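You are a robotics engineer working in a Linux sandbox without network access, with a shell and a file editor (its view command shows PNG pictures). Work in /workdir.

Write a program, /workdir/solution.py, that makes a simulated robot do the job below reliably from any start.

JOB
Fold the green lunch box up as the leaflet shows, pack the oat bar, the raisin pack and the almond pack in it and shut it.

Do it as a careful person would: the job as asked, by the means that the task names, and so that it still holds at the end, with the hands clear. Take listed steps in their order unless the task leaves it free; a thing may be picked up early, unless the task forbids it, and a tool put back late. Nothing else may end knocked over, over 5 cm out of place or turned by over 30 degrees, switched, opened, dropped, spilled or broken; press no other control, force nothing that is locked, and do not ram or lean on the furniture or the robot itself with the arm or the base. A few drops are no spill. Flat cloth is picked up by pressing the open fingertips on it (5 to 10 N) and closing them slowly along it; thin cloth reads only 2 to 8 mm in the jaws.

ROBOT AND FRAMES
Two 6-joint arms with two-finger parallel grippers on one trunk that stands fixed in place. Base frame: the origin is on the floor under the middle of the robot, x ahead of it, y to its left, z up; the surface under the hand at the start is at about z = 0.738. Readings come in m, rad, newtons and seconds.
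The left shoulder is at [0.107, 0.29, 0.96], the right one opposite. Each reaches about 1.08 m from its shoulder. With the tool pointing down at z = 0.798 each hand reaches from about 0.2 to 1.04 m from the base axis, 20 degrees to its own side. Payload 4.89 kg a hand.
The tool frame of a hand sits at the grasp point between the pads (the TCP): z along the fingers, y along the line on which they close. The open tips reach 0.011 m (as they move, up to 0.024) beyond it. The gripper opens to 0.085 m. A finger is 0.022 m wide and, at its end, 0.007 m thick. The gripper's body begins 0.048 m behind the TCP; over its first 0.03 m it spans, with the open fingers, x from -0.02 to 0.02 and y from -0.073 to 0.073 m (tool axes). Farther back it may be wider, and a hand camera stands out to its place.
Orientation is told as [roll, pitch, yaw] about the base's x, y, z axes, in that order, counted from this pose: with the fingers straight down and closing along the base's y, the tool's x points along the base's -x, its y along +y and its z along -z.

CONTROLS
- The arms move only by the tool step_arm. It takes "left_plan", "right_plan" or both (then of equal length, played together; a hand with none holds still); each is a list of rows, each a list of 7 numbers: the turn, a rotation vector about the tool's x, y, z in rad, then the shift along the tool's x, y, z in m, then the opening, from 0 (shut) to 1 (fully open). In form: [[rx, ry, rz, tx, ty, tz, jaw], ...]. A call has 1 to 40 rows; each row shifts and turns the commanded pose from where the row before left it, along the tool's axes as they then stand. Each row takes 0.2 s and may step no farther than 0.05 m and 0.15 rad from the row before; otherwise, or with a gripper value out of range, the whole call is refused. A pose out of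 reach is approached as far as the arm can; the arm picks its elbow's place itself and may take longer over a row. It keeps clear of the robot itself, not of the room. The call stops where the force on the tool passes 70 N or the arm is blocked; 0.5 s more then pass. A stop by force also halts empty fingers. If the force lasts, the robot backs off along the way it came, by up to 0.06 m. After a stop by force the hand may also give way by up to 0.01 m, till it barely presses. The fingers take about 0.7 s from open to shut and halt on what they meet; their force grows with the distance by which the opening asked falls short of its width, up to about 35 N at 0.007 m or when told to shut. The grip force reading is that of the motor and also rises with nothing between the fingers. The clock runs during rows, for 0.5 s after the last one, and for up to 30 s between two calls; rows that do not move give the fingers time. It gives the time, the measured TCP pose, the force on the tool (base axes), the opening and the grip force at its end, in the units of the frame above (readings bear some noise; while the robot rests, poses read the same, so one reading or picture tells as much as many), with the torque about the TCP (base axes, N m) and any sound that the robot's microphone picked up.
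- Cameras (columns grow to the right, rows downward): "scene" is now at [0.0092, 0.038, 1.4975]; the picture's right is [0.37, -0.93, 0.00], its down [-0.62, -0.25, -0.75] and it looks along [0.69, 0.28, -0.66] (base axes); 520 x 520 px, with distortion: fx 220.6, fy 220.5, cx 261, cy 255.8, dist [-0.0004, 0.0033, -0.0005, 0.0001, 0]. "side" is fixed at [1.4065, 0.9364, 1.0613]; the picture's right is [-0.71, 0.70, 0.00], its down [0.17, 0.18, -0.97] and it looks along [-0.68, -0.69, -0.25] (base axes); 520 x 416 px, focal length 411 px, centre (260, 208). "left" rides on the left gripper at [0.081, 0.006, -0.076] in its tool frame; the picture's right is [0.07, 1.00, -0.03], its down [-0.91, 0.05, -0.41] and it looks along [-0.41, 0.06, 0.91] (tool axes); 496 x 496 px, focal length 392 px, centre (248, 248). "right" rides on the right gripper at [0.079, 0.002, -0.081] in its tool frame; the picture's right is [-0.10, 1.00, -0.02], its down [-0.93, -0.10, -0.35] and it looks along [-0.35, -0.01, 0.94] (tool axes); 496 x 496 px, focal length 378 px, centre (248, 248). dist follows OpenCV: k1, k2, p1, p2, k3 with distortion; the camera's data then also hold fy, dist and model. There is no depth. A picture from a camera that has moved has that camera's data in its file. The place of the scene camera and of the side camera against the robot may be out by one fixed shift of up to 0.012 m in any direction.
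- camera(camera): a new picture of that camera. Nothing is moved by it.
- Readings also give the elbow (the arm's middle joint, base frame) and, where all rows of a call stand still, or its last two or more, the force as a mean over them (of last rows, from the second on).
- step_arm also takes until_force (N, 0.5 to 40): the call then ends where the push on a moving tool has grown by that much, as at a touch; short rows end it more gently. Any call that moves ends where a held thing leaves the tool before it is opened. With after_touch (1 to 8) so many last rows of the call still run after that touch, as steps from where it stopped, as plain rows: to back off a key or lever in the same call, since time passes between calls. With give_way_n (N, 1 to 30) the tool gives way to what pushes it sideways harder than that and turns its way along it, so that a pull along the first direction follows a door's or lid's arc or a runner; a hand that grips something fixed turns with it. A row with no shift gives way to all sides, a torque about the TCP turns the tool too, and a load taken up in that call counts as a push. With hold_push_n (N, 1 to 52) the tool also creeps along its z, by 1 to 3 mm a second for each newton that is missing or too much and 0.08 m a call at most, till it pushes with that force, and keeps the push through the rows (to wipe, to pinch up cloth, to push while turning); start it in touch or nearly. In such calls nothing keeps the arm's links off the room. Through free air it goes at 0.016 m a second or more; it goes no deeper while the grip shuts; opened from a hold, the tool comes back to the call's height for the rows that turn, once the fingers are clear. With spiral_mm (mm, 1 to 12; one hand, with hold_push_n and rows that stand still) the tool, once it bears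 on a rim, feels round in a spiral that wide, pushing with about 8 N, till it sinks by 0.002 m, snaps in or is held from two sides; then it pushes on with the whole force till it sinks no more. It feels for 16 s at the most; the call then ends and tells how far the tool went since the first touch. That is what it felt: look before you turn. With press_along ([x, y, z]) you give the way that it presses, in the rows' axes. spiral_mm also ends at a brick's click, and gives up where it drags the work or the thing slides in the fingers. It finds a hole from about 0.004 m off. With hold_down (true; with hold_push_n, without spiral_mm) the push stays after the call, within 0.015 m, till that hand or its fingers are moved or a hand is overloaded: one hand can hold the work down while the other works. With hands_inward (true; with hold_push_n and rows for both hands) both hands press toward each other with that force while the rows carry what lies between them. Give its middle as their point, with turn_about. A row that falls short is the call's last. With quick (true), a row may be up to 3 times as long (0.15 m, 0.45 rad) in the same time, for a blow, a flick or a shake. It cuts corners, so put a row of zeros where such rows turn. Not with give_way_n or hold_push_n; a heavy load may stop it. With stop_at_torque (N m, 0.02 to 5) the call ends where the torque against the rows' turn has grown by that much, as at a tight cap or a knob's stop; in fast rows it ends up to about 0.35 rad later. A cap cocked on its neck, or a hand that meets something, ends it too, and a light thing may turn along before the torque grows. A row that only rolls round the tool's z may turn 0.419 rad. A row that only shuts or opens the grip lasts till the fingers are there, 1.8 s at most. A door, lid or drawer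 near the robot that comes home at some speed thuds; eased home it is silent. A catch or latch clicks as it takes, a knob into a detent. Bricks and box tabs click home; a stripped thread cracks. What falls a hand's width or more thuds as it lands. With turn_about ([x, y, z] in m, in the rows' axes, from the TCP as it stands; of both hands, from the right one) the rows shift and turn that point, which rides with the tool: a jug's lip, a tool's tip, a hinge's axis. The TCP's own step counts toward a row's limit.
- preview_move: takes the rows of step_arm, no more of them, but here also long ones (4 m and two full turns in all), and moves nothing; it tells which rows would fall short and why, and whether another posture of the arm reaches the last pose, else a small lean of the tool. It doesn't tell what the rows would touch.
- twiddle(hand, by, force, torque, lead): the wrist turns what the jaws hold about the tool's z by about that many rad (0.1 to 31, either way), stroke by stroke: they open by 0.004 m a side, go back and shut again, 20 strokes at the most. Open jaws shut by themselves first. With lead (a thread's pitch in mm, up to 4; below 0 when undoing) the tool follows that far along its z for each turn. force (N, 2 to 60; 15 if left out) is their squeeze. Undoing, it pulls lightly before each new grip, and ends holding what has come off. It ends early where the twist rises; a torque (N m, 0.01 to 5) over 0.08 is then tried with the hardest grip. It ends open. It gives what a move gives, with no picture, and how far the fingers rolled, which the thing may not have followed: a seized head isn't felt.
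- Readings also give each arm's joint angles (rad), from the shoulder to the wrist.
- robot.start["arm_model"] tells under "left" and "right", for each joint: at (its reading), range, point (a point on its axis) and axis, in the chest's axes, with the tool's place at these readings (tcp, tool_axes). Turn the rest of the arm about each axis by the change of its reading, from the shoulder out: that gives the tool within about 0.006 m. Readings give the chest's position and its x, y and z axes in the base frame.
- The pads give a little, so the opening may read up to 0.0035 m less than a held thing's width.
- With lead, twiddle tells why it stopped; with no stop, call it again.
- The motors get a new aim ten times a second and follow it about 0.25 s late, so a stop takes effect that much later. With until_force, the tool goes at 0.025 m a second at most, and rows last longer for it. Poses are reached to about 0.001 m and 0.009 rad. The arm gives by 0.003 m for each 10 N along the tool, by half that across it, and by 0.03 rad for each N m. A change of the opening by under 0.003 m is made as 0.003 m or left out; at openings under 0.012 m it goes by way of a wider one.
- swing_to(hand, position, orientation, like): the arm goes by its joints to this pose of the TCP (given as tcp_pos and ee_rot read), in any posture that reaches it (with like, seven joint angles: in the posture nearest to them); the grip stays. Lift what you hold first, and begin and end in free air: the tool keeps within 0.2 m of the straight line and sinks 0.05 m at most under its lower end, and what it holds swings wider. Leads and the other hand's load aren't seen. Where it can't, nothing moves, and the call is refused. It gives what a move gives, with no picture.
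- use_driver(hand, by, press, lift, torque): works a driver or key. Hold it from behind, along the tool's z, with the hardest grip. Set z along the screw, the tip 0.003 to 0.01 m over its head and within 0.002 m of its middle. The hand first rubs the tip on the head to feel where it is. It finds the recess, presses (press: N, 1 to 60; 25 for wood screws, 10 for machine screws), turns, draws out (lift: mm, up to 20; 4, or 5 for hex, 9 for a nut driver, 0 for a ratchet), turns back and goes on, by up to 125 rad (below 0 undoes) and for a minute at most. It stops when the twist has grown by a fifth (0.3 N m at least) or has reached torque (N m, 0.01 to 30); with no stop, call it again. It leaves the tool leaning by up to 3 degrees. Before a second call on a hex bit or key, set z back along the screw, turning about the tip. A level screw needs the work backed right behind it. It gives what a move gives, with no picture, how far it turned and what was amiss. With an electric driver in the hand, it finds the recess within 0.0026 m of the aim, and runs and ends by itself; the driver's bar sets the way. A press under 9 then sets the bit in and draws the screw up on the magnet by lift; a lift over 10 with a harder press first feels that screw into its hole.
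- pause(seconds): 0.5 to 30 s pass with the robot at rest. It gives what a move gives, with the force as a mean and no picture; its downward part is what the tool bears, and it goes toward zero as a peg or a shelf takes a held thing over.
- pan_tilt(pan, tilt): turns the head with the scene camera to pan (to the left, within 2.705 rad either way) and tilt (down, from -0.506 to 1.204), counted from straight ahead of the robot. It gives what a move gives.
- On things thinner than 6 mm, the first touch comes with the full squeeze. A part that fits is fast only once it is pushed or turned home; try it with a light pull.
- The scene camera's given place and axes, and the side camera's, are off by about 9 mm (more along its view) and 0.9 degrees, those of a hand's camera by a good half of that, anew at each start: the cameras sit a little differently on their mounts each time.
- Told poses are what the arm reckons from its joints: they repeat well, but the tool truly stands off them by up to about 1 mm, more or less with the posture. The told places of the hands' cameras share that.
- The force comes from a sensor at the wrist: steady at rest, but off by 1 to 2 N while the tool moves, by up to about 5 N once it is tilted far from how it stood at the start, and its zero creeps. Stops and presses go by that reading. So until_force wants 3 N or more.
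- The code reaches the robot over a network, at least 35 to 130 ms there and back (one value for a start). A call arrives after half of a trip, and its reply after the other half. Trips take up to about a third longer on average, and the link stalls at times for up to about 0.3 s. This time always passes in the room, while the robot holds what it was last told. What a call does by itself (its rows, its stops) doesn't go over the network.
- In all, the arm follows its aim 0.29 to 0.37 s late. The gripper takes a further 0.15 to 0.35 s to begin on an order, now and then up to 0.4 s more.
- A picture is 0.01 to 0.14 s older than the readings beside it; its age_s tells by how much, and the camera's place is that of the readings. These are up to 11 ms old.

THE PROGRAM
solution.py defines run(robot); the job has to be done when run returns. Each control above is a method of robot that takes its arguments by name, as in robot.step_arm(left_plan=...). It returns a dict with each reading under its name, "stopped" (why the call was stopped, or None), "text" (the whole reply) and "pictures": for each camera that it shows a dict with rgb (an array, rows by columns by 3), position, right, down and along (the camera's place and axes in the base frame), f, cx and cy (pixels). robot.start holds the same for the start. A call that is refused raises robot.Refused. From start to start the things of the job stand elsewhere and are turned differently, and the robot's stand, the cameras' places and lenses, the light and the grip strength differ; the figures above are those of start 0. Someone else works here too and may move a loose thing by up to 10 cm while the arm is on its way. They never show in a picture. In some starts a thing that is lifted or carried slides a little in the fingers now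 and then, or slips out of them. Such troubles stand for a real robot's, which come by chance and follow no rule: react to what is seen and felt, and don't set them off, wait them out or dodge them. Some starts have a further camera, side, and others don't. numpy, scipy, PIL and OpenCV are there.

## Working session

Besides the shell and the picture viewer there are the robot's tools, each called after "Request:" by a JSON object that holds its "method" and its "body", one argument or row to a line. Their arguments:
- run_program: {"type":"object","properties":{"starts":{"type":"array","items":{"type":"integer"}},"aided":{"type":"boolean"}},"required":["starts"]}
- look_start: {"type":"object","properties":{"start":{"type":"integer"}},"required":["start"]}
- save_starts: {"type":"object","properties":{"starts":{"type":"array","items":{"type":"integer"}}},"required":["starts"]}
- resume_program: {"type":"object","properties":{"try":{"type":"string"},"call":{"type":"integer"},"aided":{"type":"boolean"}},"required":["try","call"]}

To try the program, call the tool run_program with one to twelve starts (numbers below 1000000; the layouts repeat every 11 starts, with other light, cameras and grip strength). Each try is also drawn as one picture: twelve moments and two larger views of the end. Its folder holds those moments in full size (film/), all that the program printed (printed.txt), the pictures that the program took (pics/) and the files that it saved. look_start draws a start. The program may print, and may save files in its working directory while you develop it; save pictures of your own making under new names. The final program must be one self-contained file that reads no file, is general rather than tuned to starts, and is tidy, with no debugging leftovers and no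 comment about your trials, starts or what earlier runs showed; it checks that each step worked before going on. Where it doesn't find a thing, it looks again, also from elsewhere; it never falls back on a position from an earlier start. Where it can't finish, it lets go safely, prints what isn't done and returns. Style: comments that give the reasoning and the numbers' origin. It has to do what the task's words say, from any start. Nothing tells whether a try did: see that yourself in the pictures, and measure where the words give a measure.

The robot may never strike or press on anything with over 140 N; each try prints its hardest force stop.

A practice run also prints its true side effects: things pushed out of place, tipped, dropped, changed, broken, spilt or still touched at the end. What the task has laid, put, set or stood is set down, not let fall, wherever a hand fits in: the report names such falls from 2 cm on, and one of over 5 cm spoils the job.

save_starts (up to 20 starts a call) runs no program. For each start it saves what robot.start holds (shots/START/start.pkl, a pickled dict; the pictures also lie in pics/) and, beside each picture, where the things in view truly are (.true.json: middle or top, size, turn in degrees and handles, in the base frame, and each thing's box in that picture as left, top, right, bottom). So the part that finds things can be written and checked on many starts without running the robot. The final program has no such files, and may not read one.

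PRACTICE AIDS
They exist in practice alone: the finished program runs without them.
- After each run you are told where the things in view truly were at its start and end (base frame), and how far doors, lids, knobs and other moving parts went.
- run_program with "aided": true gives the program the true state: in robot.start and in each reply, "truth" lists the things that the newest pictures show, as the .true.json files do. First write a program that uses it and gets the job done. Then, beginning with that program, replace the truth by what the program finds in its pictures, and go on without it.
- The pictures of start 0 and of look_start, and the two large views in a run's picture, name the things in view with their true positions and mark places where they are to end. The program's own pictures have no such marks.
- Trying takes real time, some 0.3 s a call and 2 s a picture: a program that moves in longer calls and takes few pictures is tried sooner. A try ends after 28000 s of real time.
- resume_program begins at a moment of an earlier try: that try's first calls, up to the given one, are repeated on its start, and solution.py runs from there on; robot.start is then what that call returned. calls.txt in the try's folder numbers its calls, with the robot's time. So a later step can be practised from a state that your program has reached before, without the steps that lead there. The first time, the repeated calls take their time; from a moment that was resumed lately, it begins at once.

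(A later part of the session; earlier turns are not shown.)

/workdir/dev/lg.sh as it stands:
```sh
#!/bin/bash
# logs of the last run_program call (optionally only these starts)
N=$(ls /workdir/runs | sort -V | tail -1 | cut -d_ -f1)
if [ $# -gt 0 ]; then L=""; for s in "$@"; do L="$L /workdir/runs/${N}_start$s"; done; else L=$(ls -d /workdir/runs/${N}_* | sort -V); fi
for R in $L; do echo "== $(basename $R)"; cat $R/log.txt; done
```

```bash
cd /workdir && dev/lg.sh | head -40
```

```text
== 060_start102
A 42.6:2,2,2,1/42.8 42.4:0,1,0,1/43.2 42.3:2,3,2,3/42.8 42.1:1,1,0,1/43.2 42.0:3,3,3,3/42.8 41.8:4,4,3,4/42.8 41.7:4,4,4,4/42.8 41.5:4,4,4,4/42.8 41.4:4,4,4,4/42.8 41.2:3,4,4,3/42.8 41.1:5,5,5,5/42.8 40.9:4,5,5,5/42.8 40.8:7,7,7,7/42.8 40.6:8,8,7,8/42.8 40.5:7,8,8,8/42.8 40.3:8,8,7,8/42.8 40.2:8,10,9,9/42.8 40.0:9,9,9,10/42.8 39.9:9,9,9,9/42.8 39.8:9,10,10,10/42.3
C 42.6:0,0,0,0/43.2 42.4:2,3,2,2/42.8 42.3:1,1,1,1/42.8 42.1:3,2,3,2/42.8 42.0:3,4,3,4/42.8 41.8:4,4,3,4/42.8 41.7:3,4,4,4/42.8 41.5:4,4,4,4/42.8 41.4:4,4,4,4/42.8 41.2:4,4,4,4/42.8 41.1:5,5,5,5/42.8 40.9:5,5,5,5/42.8 40.8:7,7,7,7/42.8 40.6:8,8,8,7/42.8 40.5:7,8,8,8/42.8 40.3:8,7,8,8/42.8 40.2:8,8,7,8/42.8 40.0:8,8,8,8/42.8 39.9:10,10,11,10/42.3 39.8:11,11,11,11/42.3
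M 42.6:0,1,0,0/43.2 42.4:0,0,0,0/43.2 42.3:2,2,2,3/42.8 42.1:1,1,1,1/42.8 42.0:2,3,3,2/42.8 41.8:4,3,4,3/42.8 41.7:4,3,4,4/42.8 41.5:4,4,3,3/42.8 41.4:4,4,4,4/42.8 41.2:4,4,4,4/42.8 41.1:5,5,5,5/42.8 40.9:5,5,5,5/42.8 40.8:7,7,7,7/42.8 40.6:7,7,7,8/42.8 40.5:8,8,8,7/42.8 40.3:8,8,8,7/42.8 40.2:8,7,8,8/42.8 40.0:8,8,8,8/42.8 39.9:11,10,11,11/42.3 39.8:11,11,11,10/42.3
```

```bash
cd /workdir && ls && wc src/*.py && cat src/85_snacks.py
```

```text
__pycache__
dev
pics
runs
shots
solution.py
src
src_054
start0
  147   813  5769 src/10_base.py
  105   586  4948 src/20_arms.py
  141  1001  7860 src/30_eyes.py
  233  1802 13774 src/40_box.py
  252  2110 13155 src/50_strokes.py
  167  1229  9219 src/60_room.py
  109   693  5569 src/70_bench.py
  288  1347 12103 src/80_fold.py
  227  1490 11638 src/85_snacks.py
   46   207  1953 src/90_run.py
 1715 11278 85988 total
# ---------------------------------------------------------------- handling the snacks

def snack_outline(name, sighting):
    half = np.array([SNACKS[name].length, SNACKS[name].width, 0]) * sighting.scale / 2
    return sighting.place(half * [(1, 1, 0), (1, -1, 0), (-1, -1, 0), (-1, 1, 0)])


def spot_snack(bench, name, views):
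    """The best sighting of a snack on the table, anywhere in these views."""
    best = None
    for view in views:
        eye, along = view.camera.p, view.camera.R[:, 2]
        sighting = find_snack(view, name, eye + along * (bench.height + SNACK_HEIGHT - eye[2]) / along[2], 380)
        if sighting and (not best or sighting.score > best.score):
            best = sighting
        if best and best.score > 0.9:
            break
    return best


def sight_in_box(bench, name, hand):
    """Look for a snack in the open box, on its floor or on another snack."""
    box = bench.box.place
    view = bench.shoot(hand, box([15 * hand, -70, 370]), box([0, 0, 0]), -box.R[:, 1])
    sightings = [find_snack(view, name, box(Z * (CARD + layer * SNACK_HEIGHT)), 70) for layer in (1, 2)]
    return min(filter(None, sightings), key=lambda sighting: abs(sighting.scale - bench.snacks[name].scale), default=None)


def sight_snack(bench, name):
    """Look at a snack where it was last seen, else from higher up, else over the whole table."""
    near = bench.snacks[name].place.p
    hand = min(HANDS, key=lambda hand: np.linalg.norm(near - bench.room.shoulders[hand]))
    inward = (bench.room.shoulders[hand] - near) * [1, 1, 0]
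    sighting = sight_in_box(bench, name, hand) if any(bench.box.angles.values()) and packed(bench, name) else None
    for distance in (380, 500):
        eye = near + distance * tilt(inward, np.interp(np.linalg.norm(inward), [700, 1050], [10, 40]))
        sighting = sighting or find_snack(bench.shoot(hand, eye, near, inward), name, near, distance / 2)
    sighting = sighting or spot_snack(bench, name, bench.survey())
    if not sighting:
        raise Setback(f"the {name} is lost")
    bench.snacks[name] = sighting


def grip_on(lean):
    """The hand on a snack, in the snack's frame: across it, 9 mm down its sides, and leaning toward its -x."""
    return tip(-9 * Z, tilt(-X, lean), -X, 40).opened(None)


def ways_round(place):
    """The snack's frame either way round, as far as the wrist (175 degrees from the arm's plane) can follow."""
    return [way for way in (place, place @ Frame(R=turn(Z, 180))) if abs(way.yaw) < 125]


def pick(bench, name, hand, place, lean):
    """Take hold of a snack; gives its frame."""
    arms, grip = bench.arms, grip_on(lean).opened(OPEN)
    bench.travel(hand, place @ grip.back(70))
    sighting = find_snack(bench.eyes.view(hand), name, place.p, 40)
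    if not sighting:
        raise Setback(f"the {name} has been moved")
    seen = min(ways_round(sighting.place), key=lambda way: abs((place.inverse() @ way).yaw))
    if abs((place.inverse() @ seen).yaw) > 15:
        raise Setback(f"the {name} has been turned")
    width = SNACKS[name].width * sighting.scale
    grip = seen @ grip.opened(width + 26)
    arms.move(hand, [grip.back(30)] * 2)
    if arms.touch(hand, grip, 5):
        raise Setback(f"the fingers met something over the {name}")
    arms.move(hand, [grip.opened(width + 6)])
    for jaw in span(width + 2, width - 10, by=3):          # by the jaws' smallest step, to squeeze the food least
        arms.move(hand, [grip.opened(jaw)] * 3)
        if arms.read(hand, "grasp_force") > 6 and arms.width(hand) > jaw + 1.5:
            return seen
    raise Setback(f"the fingers shut without the {name}")


def set_down(bench, hand, pose):
    """Lower the snack till it bears on something, and let it go."""
    arms = bench.arms
    arms.touch(hand, pose.moved(-4 * Z))
    pose = arms.aim[hand].opened(arms.width(hand) + 10)
    arms.move(hand, [pose] * 3 + [pose.back(30)], step=10)


def slide_way(*places):
    """The snack carried low through these places: 24 mm clear the other snacks, and a slip does no harm."""
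    return [place.moved(24 * Z) for place in passage(places, 6)]


def carry(bench, name, hand, place, lean, way):
    """Pick a snack up, take it along a way of its own frames and set it down at the last."""
    grip = grip_on(lean)
    bench.make_way(hand, *(step.p for step in way))
    place = pick(bench, name, hand, place, lean)
    try:
        bench.arms.move(hand, [place.moved(24 * Z) @ grip] * 2 + [step @ grip for step in way[1:-1]], step=16, carrying=True)
        set_down(bench, hand, way[-1] @ grip)
    finally:
        last = bench.arms.aim[hand] @ grip.inverse()
        bench.snacks[name] = bench.snacks[name]._replace(place=Frame([*last.p[:2], place.p[2]]))


def drag_snack(bench, name, hand, goal):
    """Draw a snack that can't be gripped where it lies under the fingertips. Leaning them away reaches farther."""
    arms, top = bench.arms, bench.snacks[name].place.p
    inward = (bench.room.shoulders[hand] - top) * [1, 1, 0]
    poses = [tip(top + Z * 7 * np.sin(np.radians(lean)), tilt(inward, lean), side * np.cross(Z, inward))
             for lean in range(0, 61, 5) for side in (-1, 1)]
    pose = max((pose for pose in poses if abs(heading(pose)) < 150),
               key=lambda pose: min(bench.room.spare(hand, pose.p, pose.R), 12))
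    shift = (goal - top) * min(1, 180 / np.linalg.norm(goal - top))
    bench.travel_alone(hand, pose.back(60).moved(40 * Z).opened(OPEN), top + shift)
    sighting = find_snack(bench.eyes.view(hand), name, top, 30)
    if not sighting or np.linalg.norm(sighting.place.p - top) > 12:
        raise Setback(f"the {name} has been moved")
    arms.move(hand, [pose.back(60).moved(40 * Z)] * 3 + [pose.moved(12 * Z)], step=20)
    touched = arms.touch(hand, pose.moved(-7 * Z))
    if not touched:
        raise Setback(f"the fingers missed the {name}")
    pose = touched.moved(-2.5 * Z)          # 5 N, which food bears without a dent
    arms.move(hand, [pose] * 2 + [pose.moved(shift)] * 2, step=12)
    bench.snacks[name] = sighting._replace(place=Frame(top + shift))


def shift_snack(bench, name, outlines, yaw, attempt):
    """Move a snack to, or toward, the nearest spot that is well clear of these outlines and all else."""
    room, table, grip = bench.room, bench.room.table, grip_on(0)
    spots = np.array([(x, y, bench.height + SNACK_HEIGHT) for x in range(330, 960, 15) for y in range(-600, 601, 15)])
    goals = [Frame(spot, turn(Z, yaw)) for spot in spots]
    others = [snack_outline(other, sighting) for other, sighting in bench.snacks.items() if other != name]
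    free = np.min([table.at(table.to_edge, spots) - 50, table.at(table.distances(others), spots) - 70,
                   table.at(table.distances(outlines), spots) - 65], 0)
    options = []
    for hand in HANDS:
        there = np.minimum(free, room.spare_at(goals, hand, [grip]) - 30).clip(None, 35)
        for place in ways_round(bench.snacks[name].place):
            here = room.spare_at([place], hand, [grip])[0]
            merit = there + min(here, 15) - 0.03 * np.linalg.norm(spots - place.p, axis=1) - 0.02 * abs(place.yaw - yaw)
            merit -= 0.08 * np.maximum(crossing(hand, spots), crossing(hand, place.p))
            options.append((merit.max(), here, hand, place, goals[merit.argmax()]))
    _, here, hand, place, goal = max(options, key=lambda option: option[0])
    if here > 0 and attempt % 3 < 2:          # two grips in vain: the fingers may have no room beside it
        carry(bench, name, hand, place, 0, slide_way(place, goal) + [goal])
    else:
        drag_snack(bench, name, hand, goal.p)


def handle_snack(bench, name, what, action, done):
    for attempt in range(9):
        if done():
            return
        if attempt < 8:
            try:
                action(attempt)
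            except Setback as setback:
                print(f"{what}: {setback}")
            sight_snack(bench, name)
    raise Setback(f"could not {what}")


def clear_snacks(bench, places, margin):
    """Set those snacks aside that lie within the margin of the flat blank at any of these places."""
    table, outlines = bench.room.table, [panel for place in places for panel in footprint(place)]
    distances = table.distances(outlines)
    for name in SNACKS:
        handle_snack(bench, name, f"set the {name} aside",
                     lambda attempt: shift_snack(bench, name, outlines, places[-1].yaw + 90, attempt),
                     lambda: table.at(distances, snack_outline(name, bench.snacks[name])).min() > margin)


# ---------------------------------------------------------------- packing

def packed(bench, name):
    x, y, _ = np.abs(bench.box.place.inverse()(bench.snacks[name].place.p))
    return x < 80 and y < 50


def berth(bench, name, side):
    """Where a snack that comes from this side goes (box frame), and how the hand leans on it. The two packs lie
    side by side, a finger apart, and are rolled inward so that the knuckles clear the side walls. The bar is too long
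    to join them and goes on top, slanting so that the hand passes between the wing and the front wall."""
    if name == "oat bar":
        return Frame([-8 * side, 3, CARD + 2 * SNACK_HEIGHT], turn(Z, 90 + 60 * side)), 13
    for other in SNACKS:
        if other != name and packed(bench, other):
            side = -np.sign(bench.box.place.inverse()(bench.snacks[other].place.p)[0])
    x = SNACKS[name].width * bench.snacks[name].scale / 2 + 10
    return Frame([x * side, 2, CARD + SNACK_HEIGHT + 3], turn(Y, -10 * side) @ turn(Z, 90)), 22


def pack_snack(bench, name, attempt):
    """Carry a snack low round the box to its front corner, over the wall there and in from under the flap."""
    room, box = bench.room, bench.box.place
    outline = [box([(-93, -56, 0), (93, -56, 0), (93, 105, 0), (-93, 105, 0)])]          # with the lid leant back
    room.to_box = room.table.distances(outline)
    x, y, z = box.inverse()(bench.snacks[name].place.p)
    side = 1 if x > 0 else -1
    goal, lean = berth(bench, name, side)
    gates = ([(np.clip(x, -180, 180), -135)] if y < -135 else
             [(180 * side, np.clip(y, -45, 260))] * bool(abs(x) < 180) + [(180 * side, -45)])
    gates = [Frame([*gate, z], turn(Z, goal.yaw)) for gate in gates]
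    inside = [gates[-1].moved(72 * Z)] + [Frame([goal.p[0], y, z], goal.R) for y, z in ((-42, 88), (-5, 82), (1, 50))]
    options = []
    for hand in HANDS:
        for place in ways_round(bench.snacks[name].place):
            way = slide_way(place, *(box @ gate for gate in gates))
            spare = min(room.spare_at(way, hand, [grip_on(lean)]).min(), 135 - max(abs(step.yaw) for step in way))
            cost = 0.05 * abs(place.yaw - way[-1].yaw) + 0.08 * crossing(hand, [place.p, box.p]).max()
            options.append((min(spare, 20) - cost, spare, hand, place, way))
    options = [option for option in options if option[1] > 5]
    if not options:
        return shift_snack(bench, name, outline, box.yaw + 90, attempt)
    _, _, hand, place, way = max(options, key=lambda option: option[0])
    carry(bench, name, hand, place, lean, way + [box @ step for step in inside for _ in range(2)] + [box @ goal])
    pose = bench.arms.aim[hand]
    bench.arms.move(hand, [(box @ step @ grip_on(lean)).opened(pose.jaw) for step in inside[2:0:-1]])


def pack_snacks(bench):
    for name in SNACKS:
        sight_snack(bench, name)
        handle_snack(bench, name, f"pack the {name}", lambda attempt: pack_snack(bench, name, attempt),
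                     lambda: packed(bench, name))
        bench.look()
    bench.room.to_box[:] = np.inf
```

```bash
cd /workdir && cat src/10_base.py src/20_arms.py
```

```text
"""Fold the green lunch box, pack the three snacks in it and shut it.

Plan
  1. Survey the table with the hand cameras and choose a place where both arms reach round the box.
  2. Park the snacks that lie in the way and slide the flat blank to that place.
  3. Fold in the leaflet's order: front and back wall, four ears, side walls, inner walls rolled in till their
     tabs click, lid wings and tuck flap. The card weighs less than its creases resist, so one hand always
     holds it while the other folds.
  4. Lay the snacks in, tuck the lid in and press it home.
After every step both hand cameras look, and a model of the blank is fitted to their pictures. That tells where
the box now stands and how far each crease is folded, so a step that fell short is done again.

Lengths are in mm, angles in degrees and forces in N, except where the robot is called. The box frame has its
origin on the table under the middle of the box's floor, y toward the lid and z up.
"""
from collections import namedtuple
from contextlib import contextmanager, suppress
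from itertools import compress, groupby

import cv2
import numpy as np
from scipy.optimize import least_squares
from scipy.spatial.transform import Rotation

LEFT, RIGHT = -1, 1          # a hand goes by the sign of the box's x on its side
FRONT, BACK = -1, 1          # likewise the two long walls, by the sign of y
HANDS = {LEFT: "left", RIGHT: "right"}
X, Y, Z = np.eye(3)


class Setback(Exception):
    """A move or a check went wrong; the hands may still be on the work."""


# ---------------------------------------------------------------- geometry

def unit(v):
    return np.asarray(v, float) / np.linalg.norm(v)


def turn(axis, angle):
    return cv2.Rodrigues(np.radians(angle) * np.asarray(axis, float))[0]


def tilt(toward, angle):
    """The upright, leant by an angle toward a level direction."""
    return unit(toward) * np.sin(np.radians(angle)) + Z * np.cos(np.radians(angle))


def axes(z, x):
    """Axes with this z, and with x as near to the given one as can be."""
    y = unit(np.cross(z, x))
    return np.column_stack([np.cross(y, unit(z)), y, unit(z)])


def span(*keys, by):
    """Numbers or rows that run through the keys in steps no longer than `by`."""
    values = [np.asarray(keys[0], float)]
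    for key in keys[1:]:
        count = max(1, int(np.ceil(np.abs(key - values[-1]).max() / by)))
        values += list(np.linspace(values[-1], key, count + 1)[1:])
    return values


class Frame:
    """A place p and axes R. As the pose of a hand it also has the jaws' opening (None: as it is)."""

    def __init__(self, p=(0, 0, 0), R=np.eye(3), jaw=None):
        self.p, self.R, self.jaw = np.array(p, float), R, jaw

    def __call__(self, points):
        return np.asarray(points) @ self.R.T + self.p

    def __matmul__(self, other):
        return Frame(self(other.p), self.R @ other.R, other.jaw)

    def inverse(self):
        return Frame(-self.p @ self.R, self.R.T)

    def moved(self, shift):
        return Frame(self.p + shift, self.R, self.jaw)

    def back(self, distance):
        return self.moved(-distance * self.R[:, 2])

    def above(self, height):
        return self.moved(Z * max(0, height - self.p[2]))

    def opened(self, jaw):
        return Frame(self.p, self.R, jaw)

    @property
    def yaw(self):
        return np.degrees(np.arctan2(self.R[1, 0], self.R[0, 0]))


# ---------------------------------------------------------------- the blank

CARD = 2.8          # thickness; the creases lie in the card's middle plane
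Panel = namedtuple("Panel", "parent out crease outline")


def blank_panels():
    """The die cut, measured in close pictures of the flat blank. Each panel hangs on its parent by a crease that
    lies `crease` from the origin in the direction `out`, and folds upward."""
    def whole(half):
        return half + [(-x, y) for x, y in half[::-1]]

    panels = {
        "floor": Panel(None, None, None, whole([(90.7, -54), (90.7, 54)])),
        ("wall", FRONT): Panel("floor", -Y, 54, whole([(87.6, -54), (87.6, -108.5), (11, -108.5), (6, -99)])),
        ("wall", BACK): Panel("floor", Y, 54, whole([(87.6, 54), (87.6, 109)])),
        "lid": Panel(("wall", BACK), Y, 109, whole([(79.8, 109), (79.8, 213.6)])),
        "flap": Panel("lid", Y, 213.6, whole([(75, 213.6), (75, 246), (70, 257), (58, 263)]))}
    ear = [(87.6, 57), (135, 57), (138, 63), (138, 91), (113, 106), (87.6, 107)]
    wing = [(79.8, 111), (101, 121), (110, 131), (123, 150), (125.5, 158), (125.5, 190), (79.8, 207)]
    for side in HANDS:
        def add(name, parent, outline):
            panels[name] = Panel(parent, side * X, outline[0][0], [(side * x, y) for x, y in outline])

        for end in (FRONT, BACK):
            add(("ear", side, end), ("wall", end), [(x, end * y) for x, y in ear])
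        add(("outer", side), "floor", [(90.7, -55.5), (146, -55.5), (146, 55.5), (90.7, 55.5)])
        add(("rim", side), ("outer", side), [(146, -52), (152.5, -52), (152.5, 52), (146, 52)])
        add(("inner", side), ("rim", side), [(152.5, -51.5), (206.5, -48), (206.5, 48), (152.5, 51.5)])
        add(("wing", side), "lid", wing)
    return panels


PANELS = blank_panels()


def folded(angles):
    """For each panel, the frame that takes its points on the flat blank to where these folds put them."""
    frames = {"floor": Frame()}
    for name, panel in PANELS.items():
        if panel.parent:
            pivot = panel.out * panel.crease + Z * CARD / 2
            R = turn([panel.out[1], -panel.out[0], 0], angles.get(name, 0))
            frames[name] = frames[panel.parent] @ Frame(pivot - R @ pivot, R)
    return frames


def corners(name, z=CARD):
    return np.array([(x, y, z) for x, y in PANELS[name].outline])


# ---------------------------------------------------------------- the arms

OPEN = 85.0


def tip_length(jaw):
    """How far the fingertips stand beyond the TCP: they swing on 57.5 mm links, from 11 open to 24 shut."""
    return np.sqrt(57.5 ** 2 - (jaw / 2 - 5.6) ** 2) - 33.1


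def tip(point, up=Z, camera=-Y, jaw=0, finger=(0, 0, 0), edge=0):
    """The pose that has the fingertips at a point, the wrist toward `up` and the camera toward `camera`. With
    `finger`, the point is on the pad of the finger on that side; `edge` shifts it across the pad."""
    R = axes(-np.asarray(up, float), camera)
    return Frame(point - R @ [edge, np.sign(R[:, 1] @ finger) * jaw / 2, tip_length(jaw)], R, jaw)


class Arms:
    """Turns lists of poses in the base frame into the rows of step_arm."""

    def __init__(self, robot):
        self.robot, self.reply, self.clicks = robot, robot.pause(seconds=0.5), 0
        self.aim = {hand: self.pose(hand).opened(min(OPEN, self.width(hand))) for hand in HANDS}

    def read(self, hand, what):
        return np.array(self.reply[f"{HANDS[hand]}_{what}"])

    def pose(self, hand):
        R = Rotation.from_euler("xyz", self.read(hand, "ee_rot")).as_matrix()
        return Frame(1000 * self.read(hand, "tcp_pos"), R @ np.diag([-1, 1, -1]))

    def width(self, hand):
        return 1000 * float(self.read(hand, "gripper_width"))

    def resync(self, hand):
        """After a stop or a press the robot counts its rows from where the hand really is."""
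        self.aim[hand] = self.pose(hand).opened(self.aim[hand].jaw)

    def wait(self, seconds):
        while seconds >= 0.5:
            self.reply = self.robot.pause(seconds=float(min(seconds, 30)))
            seconds -= 30

    def steps(self, hand, poses, step):
        """The way through the poses in rows of at most `step` mm and 8 degrees."""
        way = [self.aim[hand]]
        for pose in poses:
            last = way[-1]
            spin = Rotation.from_matrix(last.R.T @ pose.R).as_rotvec(degrees=True)
            count = int(max(np.linalg.norm(pose.p - last.p) / step, np.linalg.norm(spin) / 8)) + 1
            jaw = last.jaw if pose.jaw is None else pose.jaw
            way += [Frame(last.p + (pose.p - last.p) * part, last.R @ turn(spin, part), jaw)
                    for part in np.arange(1, count + 1) / count]
        return way[1:]

    def row(self, hand, pose):
        change, self.aim[hand] = self.aim[hand].inverse() @ pose, pose
        return np.r_[Rotation.from_matrix(change.R).as_rotvec(), change.p / 1000, np.clip(pose.jaw / OPEN, 0, 1)].tolist()

    def move(self, hand, poses, **options):
        return self.move_together({hand: poses}, **options)

    def move_together(self, poses, step=30, carrying=False, **options):
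        """Take each hand through its poses. Returns whether a touch asked for by until_force ended the move."""
        ways = {hand: self.steps(hand, poses[hand], step) for hand in poses}
        done, count, repeats = 0, max(map(len, ways.values())), 0
        while done < count:
            plans = {HANDS[hand] + "_plan": [self.row(hand, way[min(i, len(way) - 1)]) for i in range(count)[done:done + 40]]
                     for hand, way in ways.items()}
            self.reply = self.robot.step_arm(**plans, **options)
            text, stopped = self.reply["text"], self.reply["stopped"]
            self.clicks += text.count("click")
            if not stopped and "out of reach" not in text:
                done += 40
                continue
            for hand in ways:
                self.resync(hand)
            if "held thing left" in text:
                if carrying or repeats == 6:
                    raise Setback("it slipped out of the fingers")
                # Also told when card slides off a finger, as it is meant to: carry on from that row.
                done += int(text.split("stopped in row ")[1].split()[0].strip(":")) - 1
                repeats += 1
            elif stopped and "until_force" in options:
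                return True
            else:
                raise Setback(f"the arm stopped: {stopped or 'out of reach'}")
        return False

    def touch(self, hand, pose, force=3):
        """Creep toward a pose; gives the pose of the touch, or None if nothing was met."""
        return self.aim[hand] if self.move(hand, [pose], step=2, until_force=force) else None

    def press(self, hand, force, poses=None):
        """Bear straight down with this force, and go on doing so after the call."""
        self.move(hand, poses or [self.aim[hand]] * 6, step=10, hold_push_n=force, hold_down=True,
                  press_along=(-self.aim[hand].R[2]).tolist())

    def ease(self, hand):
        """End a press. The arm has given by up to 20 mm, so the aim is known again only after rising by more."""
        self.resync(hand)
        self.move(hand, [self.aim[hand].moved(22 * Z)] * 2, step=12)
        self.resync(hand)
```

```bash
cd /workdir && cat src/50_strokes.py src/60_room.py
```

```text
# ---------------------------------------------------------------- the folding strokes, in the box frame
#
# A crease keeps about half of the angle that it is bent to, and up to 60 % if it is held there for half a minute.
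# So a panel that is to stand at 90 degrees is bent to 155 degrees or more. A stroke is a list of poses, in which
# a number stands for so many seconds of holding still.

Edge = namedtuple("Edge", "crease out camera length bite lean", defaults=[0] * 3)          # lean: of the hand, letting go
Hold = namedtuple("Hold", "pose force preload")
OVER_BOX = 270          # at this height a hand passes over the upright lid and flap


def lookout(hand, number=0):
    """Poses from which a hand sees the box: from its side, from the front corner, and two more from other
    distances and turns, which tell a camera's shift from its tilt."""
    return tip(*np.multiply([((104, 92, 337), (0.07, 0.2, 1), (1, 0, 0)),
                             ((133, -90, 350), (0.3, -0.1, 1), (1, -2, 0)),
                             ((120, 68, 433), (0.28, 0.34, 1), (0, -1, 0)),
                             ((142, 25, 158), (0.08, 0.16, 1), (0, -1, 0))][number], [hand, 1, 1]), OPEN)


def flap_edge(hand):
    return Edge((20 * hand, 213.6), Y, hand * X, 49.4, 8, 10)          # leaning farther would cost reach


def front_edge(hand):
    return Edge((24 * hand, -54), -Y, hand * X, 54.4, 8, 20)          # just beside the thumb notch


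def side_edge(hand):
    return Edge((149.3 * hand, 0), hand * X, -Y, 57.2, 6, 20)          # the rim's two short creases bend as one


def pad(edge, radius, angle, lean, jaw=60):
    """The end of the outer finger's pad under a panel that stands at this angle, so far from its crease."""
    point = np.r_[edge.crease, CARD / 2] + radius * tilt(edge.out, 90 - angle) + CARD / 2 * tilt(edge.out, 180 - angle)
    return tip(point, tilt(edge.out, lean), edge.camera, jaw, finger=edge.out)


def lift_stroke(edge):
    """No finger gets under flat card. So the pad presses on the cut edge (2 N for each mm of bite), takes it up
    by friction, which has to carry 5 N, and lets it down gently, since a snap would undo the crease."""
    up = span((0, edge.bite, 5), (30, edge.bite - 0.6, 15), (62, 4.4, 20), by=4)
    down = span((55, 3, 20), (27, 3, edge.lean), by=7) + [(27, -6, edge.lean)]
    return [pad(edge, edge.length - bite, angle, lean) for angle, bite, lean in up + down]


def sweep(edge, jaw, *keys, by=5):
    """Carry a panel round on the pad, overlapping it by 12 mm. Keys: angle, radius of its edge, lean of the hand."""
    return [pad(edge, radius, angle, lean, jaw).back(-12) if angle < 90 - lean
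            else pad(edge, radius - 12, angle, lean, jaw) for angle, radius, lean in span(*keys, by=by)]


def poke(panel, point, angles, up, camera=-Y):
    """The shut fingertips laid against a point of a panel's outer face."""
    frame = folded(angles)[panel]
    outward = -frame.R[:, 2]
    ends = np.array([(x, side * y, z) for x in (-11, 11) for side in (-1, 1) for y, z in ((7, 0), (13, -5))])
    stand_off = np.max(-ends @ axes(-np.array(up), camera).T @ outward)
    return tip(frame([*point, 0]) + stand_off * outward, up, camera)


def back_stroke(hand):
    """Flap, lid and back wall go over together, as only the flap has a free edge. The back wall's crease has the
    longest lever, so it takes nearly all of the bend, as long as the pad doesn't push along the card."""
    edge = Edge((20 * hand, 54), Y, hand * X)
    over = sweep(edge, 68, (5, 213, 10), (5.5, 204, 10), (20, 202, 10), (25, 201, 12), (45, 201, 20), (60, 200, 20),
                 (120, 196, 0), (142, 196, 0), by=3)
    return over + sweep(edge, 68, (142, 196, 0), (120, 196, 0), (60, 196, 20), by=4)


def push_stroke(hand, start, seconds):
    """Push on the back wall itself, coming in from the side under the lid, which leans over it."""
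    def at(angle):
        up = (0.4 * hand, np.interp(angle, [55, 90, 150], [1.2, 0.75, 0]), 1)
        return poke(("wall", BACK), (35 * hand, 94), {("wall", BACK): angle}, up, (hand, 0.6, 0))

    way = [tip([210 * hand, 40, 136], Z, hand * X), at(start).moved([140 * hand, 15, 15]), at(start).moved(15 * Y)]
    push = [at(angle) for angle in span(start, 156, by=5)]
    return way + push + [seconds] + (way + push)[::-1]


def front_stroke(hand, start):
    edge = Edge((35 * hand, -54), -Y, hand * X)
    over = sweep(edge, 42, (start, 61, 20), (start, 53, 20), (60, 53, 20), (156, 53, 30))
    return over + [30] + sweep(edge, 42, (156, 53, 30), (60, 53, 20))


def ear_stroke(hand, end):
    """Fold an ear flat onto its wall and let it spring back at once, which leaves it square. At the back the hand
    leans far out to pass under the lid's wing."""
    leans = np.array({BACK: [(-25, 1.15, 0.45), (0, 1.15, 0.4), (45, 1.1, -0.1), (90, 0.7, -0.4), (130, 0.4, -0.5),
                             (180, 0.3, -0.5)],
                      FRONT: [(0, 0.3, -0.6), (45, 0.45, -0.45), (90, 0.5, -0.2), (180, 0.35, 0)]}[end]).T

    def at(angle):
        up = (hand * np.interp(angle, leans[0], leans[1]), np.interp(angle, leans[0], leans[2]), 1)
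        return poke(("ear", hand, end), (124.6 * hand, 69 * end), {("wall", end): 80, ("ear", hand, end): angle}, up)

    push = [at(angle) for angle in span(-22, 185, 75, by=7)]
    return [push[0].back(50).moved(30 * Z), push[0].back(30)] + push + [push[-1].back(80)]


def side_stroke(hand):
    """Stand a side up against the ears; it sinks back to about 40 degrees."""
    edge = Edge((90.7 * hand, 0), hand * X, -Y)
    return (sweep(edge, 51, (9, 122, 20), (10, 112, 20), (40, 105, 20), (50, 105, 20))
            + sweep(edge, 21, (50, 105, 20), (60, 105, 20), (104, 105, 26), (50, 105, 20), (50, 120, 20)))


def draw_stroke(hand, start):
    """A crease stays anywhere within 10 degrees of its set, and folding the ears leaves the back wall leaning out.
    A fingertip that bears on the top edge of its ear (2 mm of give, 4 N) draws it upright."""
    def at(angle):
        point = folded({("wall", BACK): angle, ("ear", hand, BACK): 90})["ear", hand, BACK]([110 * hand, 106, CARD / 2])
        return tip([*point[:2], max(point[2] - 2, 50.5)], tilt(-Y, 28), edge=11)

    drag = [at(angle) for angle in span(start, 100, by=4)]
    return [drag[0].back(50), drag[0].moved(8 * Z)] + drag[:1] * 2 + drag + [drag[-1].back(80)]


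def iron_stroke(hand):
    """Of the rim's two creases, the one that gave first would take all of the bend. So the side is pushed upright
    and over the ears, and the fingertips' ends then bear on the ridge (14 mm of give, 28 N), which breaks the other."""
    def at(x, z):
        return tip([hand * x, -20, z], (0.27 * hand, -0.2, 1), hand * X, edge=-11)

    return ([at(*key) for key in span((190, 115), (190, 80), (84, 80), by=12)]
            + [at(*key) for key in span((84, 80), (72, 70), (70, 64), (68, 50), by=3)] + [0.5, at(70, 66), at(80, 130)])


def roll_stroke(hand):
    """The outer finger brings the side upright, the inner one swings the inner wall down into the box, and the two
    squeeze the walls together. The tabs scrape over the floor, so they squeeze at the very bottom, where they have
    the most lever. Keys: x and z of the outer pad's end, the hand's outward lean, the jaws."""
    def at(x, z, lean, jaw):
        up = tilt(hand * X, lean) - 0.27 * Y
        return tip([hand * x, -5, z], up, jaw=jaw, finger=hand * X)

    keys = span((205, 110, 35, 46), (205, 42, 35, 46), (130, 42, 35, 46), by=15)
    keys += span((120, 42, 35, 46), (92.5, 46, 35, 46), (93, 48, 0, 46), by=5)
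    keys += span((93, 48, 0, 46), (93, 28, 0, 43), (93, 16, 0, 37), (92.5, 8, 0, 34), (92.2, 8, 0, 13), by=3)
    return [at(*key) for key in keys] + [at(87.5, 8, 0, 0)] * 4 + [1] + [at(102, 8, 0, 30)] * 4 + [at(102, 90, 0, 30)]


def seat_stroke(hand):
    return [tip([86.5 * hand, -10, height], tilt(-Y, 12), edge=11) for height in [90] * 3 + span(66, 52, by=2)]


def wing_stroke(hand, seconds):
    """Fold a wing flat onto the lid, which gives a little. It has to stay at 87 degrees or more, or it would land
    on the side wall's rim when the lid shuts."""
    def at(angle):
        up = (hand * np.interp(angle, [45, 150], [1, 0.55]), np.interp(angle, [0, 60, 150], [0.5, -0.2, -0.6]), 1)
        lid = np.interp(angle, [0, 60, 150, 175], [7, 12, -2, -10])
        return poke(("wing", hand), (115.8 * hand, 164), {("wall", BACK): 90, "lid": lid, ("wing", hand): angle}, up)

    out, home = ([at(angle) for angle in span(*ends, by=7)] for ends in ((-35, 175), (175, 55)))
    return [out[0].back(40)] + out + [seconds] + home + [home[-1].back(70)]


def on_lid(lid, distance):
    """A point on the middle line of the lid's outside, so far from the flap's crease."""
    return folded({("wall", BACK): 90, "lid": lid})["lid"]([0, 213.6 - distance, 0])


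def on_flap(lid, flap, distance):
    return folded({("wall", BACK): 90, "lid": lid, "flap": flap})["flap"]([0, 213.6 + distance, 0])


def flap_stroke(hand, lid, flap):
    """A push on the upright flap's face would only bend the lid. So the fingertip drags the flap forward till its
    edge slides under the tip, and presses that edge down in line with the lid's crease; then it goes on with the
    face, as far as the wings let it (117 degrees)."""
    def at(point, lean=0, edge=0):
        return tip(point + 25 * hand * X, tilt(-Y, lean), edge=edge)

    if flap < 40:
        behind = on_lid(lid, 0)[1] + 22
        stroke = [at(point) for point in span((0, behind, 240), (0, behind, 185), (0, -25, 185), by=15)]
        stroke += [at(on_flap(*key[:2], 49.4) - CARD / 2 * Z, key[2])
                   for key in span((24, 24, 0), (19, 36, 12), (12, 52, 18), (4, 75, 18), (0, 100, 18), by=5)]
    else:
        stroke = [at(on_flap(*key, 38), 18, -11) for key in span((lid, 20), (0, 100), by=5)]
    return (stroke + [at(on_flap(0, angle, 38), 18, -11) for angle in (108, 113, 118)] + [3]
            + [at(on_flap(0, angle, 38), lean, -11) for angle, lean in span((118, 18), (45, 0), by=8)])


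def open_stroke(angles, change):
    """Push the flap's edge back to where this change of the angles puts it, to make room for a hand over the box."""
    near, far = (folded(folds)["flap"]([0, 263, 0]) for folds in (angles, {**angles, **change}))
    return [tip([0, y, min(near[2], far[2]) - 20], tilt(-Y, 10)) for y in span(near[1] - 30, far[1] - 11, near[1] - 10, by=8)]


def tuck_stroke(hand, lid):
    """The rear finger brings the lid half way down. The front finger then bends the flap in to 112 degrees, since
    it clears the front wall only from 103 on, and both carry on till it is inside. The rear finger ends the job."""
    def rear(point, lean, jaw=50):
        return tip(point, tilt(-Y, lean), hand * X, jaw, finger=Y)

    def both(angle, flap, distance):
        front = on_flap(angle, flap, distance)
        line = np.linspace(on_lid(angle, 5), on_lid(angle, 90), 400)
        point = line[np.argmin(abs(np.linalg.norm(line - front, axis=1) - 50))]
        return rear(point, np.degrees(np.arctan2(point[2] - front[2], point[1] - front[1])))

    first = min(lid - 13, 15)
    push = [rear(on_lid(angle, distance), lean, OPEN)
            for angle, distance, lean in span((first, 12, 0), (15, 25, 0), (45, 25, -22), by=4)]
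    return (push + [rear(on_lid(45, 25), -22, jaw) for jaw in (78, 71, 64, 57, 50, 50, 50)] + [0.5]
            + [both(*key) for key in span((45, 45, 28), (52, 112, 36), by=7)]
            + [both(*key) for key in span((52, 112, 36), (64, 112, 32), (74, 106, 22), by=1.5)]
            + [rear([0, y, z], lean) for y, z, lean in span((0, 72, 10), (-25, 72, 8), (-28, 58, 5), by=4)])


def bear(point, toward, lean, force, preload=(0, 0, 0)):
    """Shut fingertips bearing on flat card. The preload (N) works against the push that the other hand will give."""
    pose = tip([*point, CARD], tilt([*toward, 0], lean))
    return Hold(pose.moved(Z * (np.abs(pose.R[2, :2]) @ [11, 6] + 1)), force, np.array(preload))


def lid_hold(hand):
    return bear((25 * hand, 140), (hand, -0.27), 25, 35, 6 * Y)


def side_hold(hand):
    return bear((112 * hand, -22), (hand, -0.18), 50, 25)          # leaning well out of the lid's way


def floor_hold(hand):
    return bear((25 * hand, 10), (hand, -0.36), 28, 35, -6 * Y)


def middle_hold(hand):
    return bear((20 * hand, 5), (hand, -1.4), 16, 30, -3 * hand * X)          # steep, to fit between the ears


def rim_hold(hand):
    """Open fingers on the outer edge of a side wall: the one place that the closing lid leaves free."""
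    return Hold(tip([92.1 * hand, 0, 58.8], tilt(hand * X, 25), hand * X, 68, edge=-4), 22, np.zeros(3))


def front_pinch(hand):
    """Take the front wall between the fingers, wherever it leans, and set it upright."""
    keys = [(-66, 70, 42), (-66, 28, 42), (-60, 28, 25), (-54, 28, 13)] + [(-54, 28, 0)] * 3
    return [tip([52 * hand, y, z], tilt(hand * X, 7), hand * X, jaw) for y, z, jaw in keys]


def side_pinch(hand):
    grip = [tip([87.5 * hand, -26, 40], tilt(-Y, 30), jaw=jaw) for jaw in (30, 4, 4, 4, 4)]
    return [grip[0].back(30)] + grip


# ---------------------------------------------------------------- reach and room

def distinct(stroke):
    """A stroke's poses, but only one of those that lie within some 25 mm and 10 degrees of each other."""
    poses = {(*np.round(pose.p / 25), *np.round(6 * pose.R[:, 2])): pose for pose in stroke if isinstance(pose, Frame)}
    return list(poses.values())


class Room:
    """Tells by how many mm a pose is within an arm's reach, and clear of the robot and of what stands around.
    Poses may come as arrays of places p and axes R."""
    # From arm_model: TCP to wrist, wrist link, offset of wrist and upper arm from the forearm's plane, the two long links.
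    HAND, LINK, OFFSET, UPPER, FORE = 242, 100, 134, 425, 392
    # An arm is taken as balls: fingertips, knuckles, camera and flange; three for the wrist, three on the forearm,
    # three across the elbow and five on the upper arm.
    ON_HAND = np.array([(0, 0, 10), (0, 0, -45), (80, 0, -80), (0, 0, -150)])
    RADII = np.array([25, 60, 35, 45, 55, 55, 55, 42, 42, 42, 60, 60, 85, 60, 55, 55, 55, 90])

    def __init__(self, start):
        self.shoulders = {hand: 1000 * np.add(start["chest position"], start["arm_model"][name]["point"][0])
                          for hand, name in HANDS.items()}
        self.table = None
        self.to_box = np.full(Table.SIZE[::-1], np.inf)          # the box counts too while snacks are fetched

    def posture(self, hand, p, R):
        """The balls' centres with the elbow up, and the reach to spare: the last 10 mm are left unused, as a straight
        arm follows badly, and within 165 of the shoulder or its column the wrist would meet its own arm."""
        shoulder, wrist = self.shoulders[hand], p - self.HAND * R[..., 2]
        x, y, _ = np.moveaxis(wrist - shoulder, -1, 0)
        out = np.sqrt(np.maximum(x * x + y * y - self.OFFSET ** 2, 1))
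        pan = np.arctan2(y, x) - hand * np.arctan2(self.OFFSET, out)
        across = np.stack([-np.sin(pan), np.cos(pan), 0 * pan], -1)
        link, inboard = np.cross(R[..., 2], across), hand * self.OFFSET * across
        second = wrist - self.LINK * link / np.linalg.norm(link, axis=-1, keepdims=True)
        end = second - inboard
        length = np.linalg.norm(end - shoulder, axis=-1, keepdims=True)
        onward = (length ** 2 + self.UPPER ** 2 - self.FORE ** 2) / (2 * length)
        up = np.sqrt(np.maximum(self.UPPER ** 2 - onward ** 2, 0))
        elbow = shoulder + (onward * (end - shoulder) + up * np.cross(end - shoulder, across)) / length
        balls = [p + R @ centre for centre in self.ON_HAND] + [wrist, second]
        balls += [end + part * (elbow - end) for part in (0, 0.25, 0.5, 0.75, 1)] + [elbow + 0.6 * inboard]
        balls += [elbow + 1.15 * inboard] + [elbow + inboard + part * (shoulder - elbow) for part in (0.2, 0.4, 0.6, 0.8, 1)]
        near = np.linalg.norm((end - shoulder).clip([-np.inf, -np.inf, 0]), axis=-1) - 165
        return np.stack(balls, -2), np.minimum(self.UPPER + self.FORE - 10 - length[..., 0], near)

    def reach(self, hand, p, R):
        return self.posture(hand, p, R)[1]

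    def spare(self, hand, p, R, other=None):
        """A thing on the table counts as 350 high; the arms' base plate, by preview_move, ends at x = 160 and z = 812.
        `other` has the balls of the other arm. Hand against hand is left out: the strokes are shaped for that."""
        balls, spare = self.posture(hand, p, R)
        beside = np.minimum(self.table.at(self.table.to_obstacle, balls), self.table.at(self.to_box, balls))
        to_things = np.hypot(beside, (balls[..., 2] - self.table.plane.p[2] - 350).clip(0))
        to_plate = np.hypot((balls[..., 0] - 160).clip(0), (balls[..., 2] - 812).clip(0))
        spare = np.minimum(spare, np.min(np.minimum(to_things, to_plate) - self.RADII, -1))
        for own, foreign in [] if other is None else [(balls, other), (other, balls)]:
            gaps = np.linalg.norm(own[..., :8, None, :] - foreign[..., None, 5:, :], axis=-1)
            spare = np.minimum(spare, np.min(gaps - self.RADII[:8, None] - self.RADII[5:], (-2, -1)))
        return spare

    def spare_at(self, places, hand, stroke, other=None):
        """The least spare room of a stroke at a thing, for each of these places of it; `other` is the other hand's pose."""
        turns, spots = np.array([place.R for place in places]), np.array([place.p for place in places])
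        balls = other and self.posture(-hand, spots + turns @ other.p, turns @ other.R)[0]
        return np.min([self.spare(hand, spots + turns @ pose.p, turns @ pose.R, balls) for pose in distinct(stroke)], 0)

    def spare_for(self, places, hand, work):
        """The same for a whole piece of work: the other hand comes down to its hold, then this one to its stroke."""
        stroke, hold = work(hand)
        ways = [[pose.above(height) for pose in ends for height in (0, 170, OVER_BOX)]
                for ends in ((hold, hold.back(50)), (stroke[0], stroke[-1]))]
        return np.minimum(self.spare_at(places, -hand, ways[0], lookout(hand)),
                          self.spare_at(places, hand, stroke + ways[1], hold))


# The pieces of work: a hand's stroke, and the pose in which the other hand holds the box meanwhile.

def flap_work(hand):
    return lift_stroke(flap_edge(hand)), lid_hold(-hand).pose


def back_work(hand):
    return back_stroke(hand), side_hold(-hand).pose


def push_work(hand):
    return push_stroke(hand, 58, 0), side_hold(-hand).pose


def front_work(hand):
    return lift_stroke(front_edge(hand)) + front_stroke(hand, 20), floor_hold(-hand).pose


def ear_work(hand):
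    return ear_stroke(hand, FRONT) + ear_stroke(hand, BACK), front_pinch(-hand)[-1]


def side_work(hand):
    return lift_stroke(side_edge(hand)) + side_stroke(hand), middle_hold(-hand).pose


def roll_work(hand):
    return iron_stroke(hand) + roll_stroke(hand), front_pinch(-hand)[-1]


def wing_work(hand):
    return wing_stroke(hand, 0), side_pinch(-hand)[-1]


def lid_work(hand):
    return flap_stroke(hand, 0, 25) + open_stroke({("wall", BACK): 90, "flap": 60}, {"lid": -50}), side_pinch(-hand)[-1]


def tuck_work(hand):
    return tuck_stroke(hand, -20), rim_hold(-hand).pose


def between(start, goal, part):
    """A place on the blank's way: it slides straight and turns evenly."""
    return Frame(start.p + part * (goal.p - start.p), turn(Z, part * (start.inverse() @ goal).yaw) @ start.R)


def footprint(place):
    return [place(corners(name)) for name in PANELS]


def passage(route, count=20):
    return [between(start, goal, part) for start, goal in zip(route, route[1:]) for part in np.linspace(0, 1, count)]


def rank_places(room):
    """Places to fold at, the best first, with their spare room. Both arms must get at their side of the box, so it is
    to lie about squarely before the robot with the lid away, and to give way only as far as the room asks."""
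    table, outline = room.table, np.vstack(footprint(Frame()))
    pressed = [(x, y, 0) for x in (-215, 215) for y in (-12, 12)] + [(x, y, 0) for x in (-35, 35) for y in (-118, 272)]
    places = [Frame([x, y, table.plane.p[2]], turn(Z, yaw))
              for x in range(420, 700, 12) for y in range(-348, 349, 12) for yaw in range(-135, -44, 5)]
    spares = np.array([min(table.at(table.to_edge, place(pressed)).min(), table.at(table.to_obstacle, place(outline)).min())
                       for place in places]) - 15
    places, spares = list(compress(places, spares > 0)), spares[spares > 0]
    for which, works in ((np.min, (ear_work, side_work, roll_work, wing_work)),          # these fall to both hands,
                         (np.max, (flap_work, back_work, push_work, front_work, lid_work, tuck_work))):          # these to either
        for work in works:
            if places:
                spares = np.minimum(spares, which([room.spare_for(places, hand, work) for hand in HANDS], 0))
                fit = spares > -20          # the map and the balls err by about that much on the safe side
                places, spares = list(compress(places, fit)), spares[fit]
    cost = [0.04 * np.hypot(place.p[0] - 545, place.p[1]) + 0.3 * abs(place.yaw + 90) - min(spare, 35) - 2 * min(spare, 10)
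            for place, spare in zip(places, spares)]
    return [(places[i], spares[i]) for i in np.argsort(cost)]


def choose_route(room, start):
    """The blank's way to the best place that it can be slid to, straight or with a bend, and the spare room there."""
    table, outline = room.table, np.vstack(footprint(Frame()))
    for leeway in (min(table.at(table.to_obstacle, start(outline)).min() - 5, 25), 5):
        for goal, spare in rank_places(room)[:100]:
            for bend in (0, 25, -25, 50, -50, 100, -100):
                via = between(start, goal, 0.5).moved(bend * unit(np.cross(Z, goal.p - start.p)))
                route = [start, via, goal] if bend else [start, goal]
                if (table.at(table.to_obstacle, [place(outline) for place in passage(route)]).min() >= leeway
                        and table.at(table.to_edge, via.p) > 80):
                    return route, spare
    raise Setback("the arms have no room round the blank anywhere")
```

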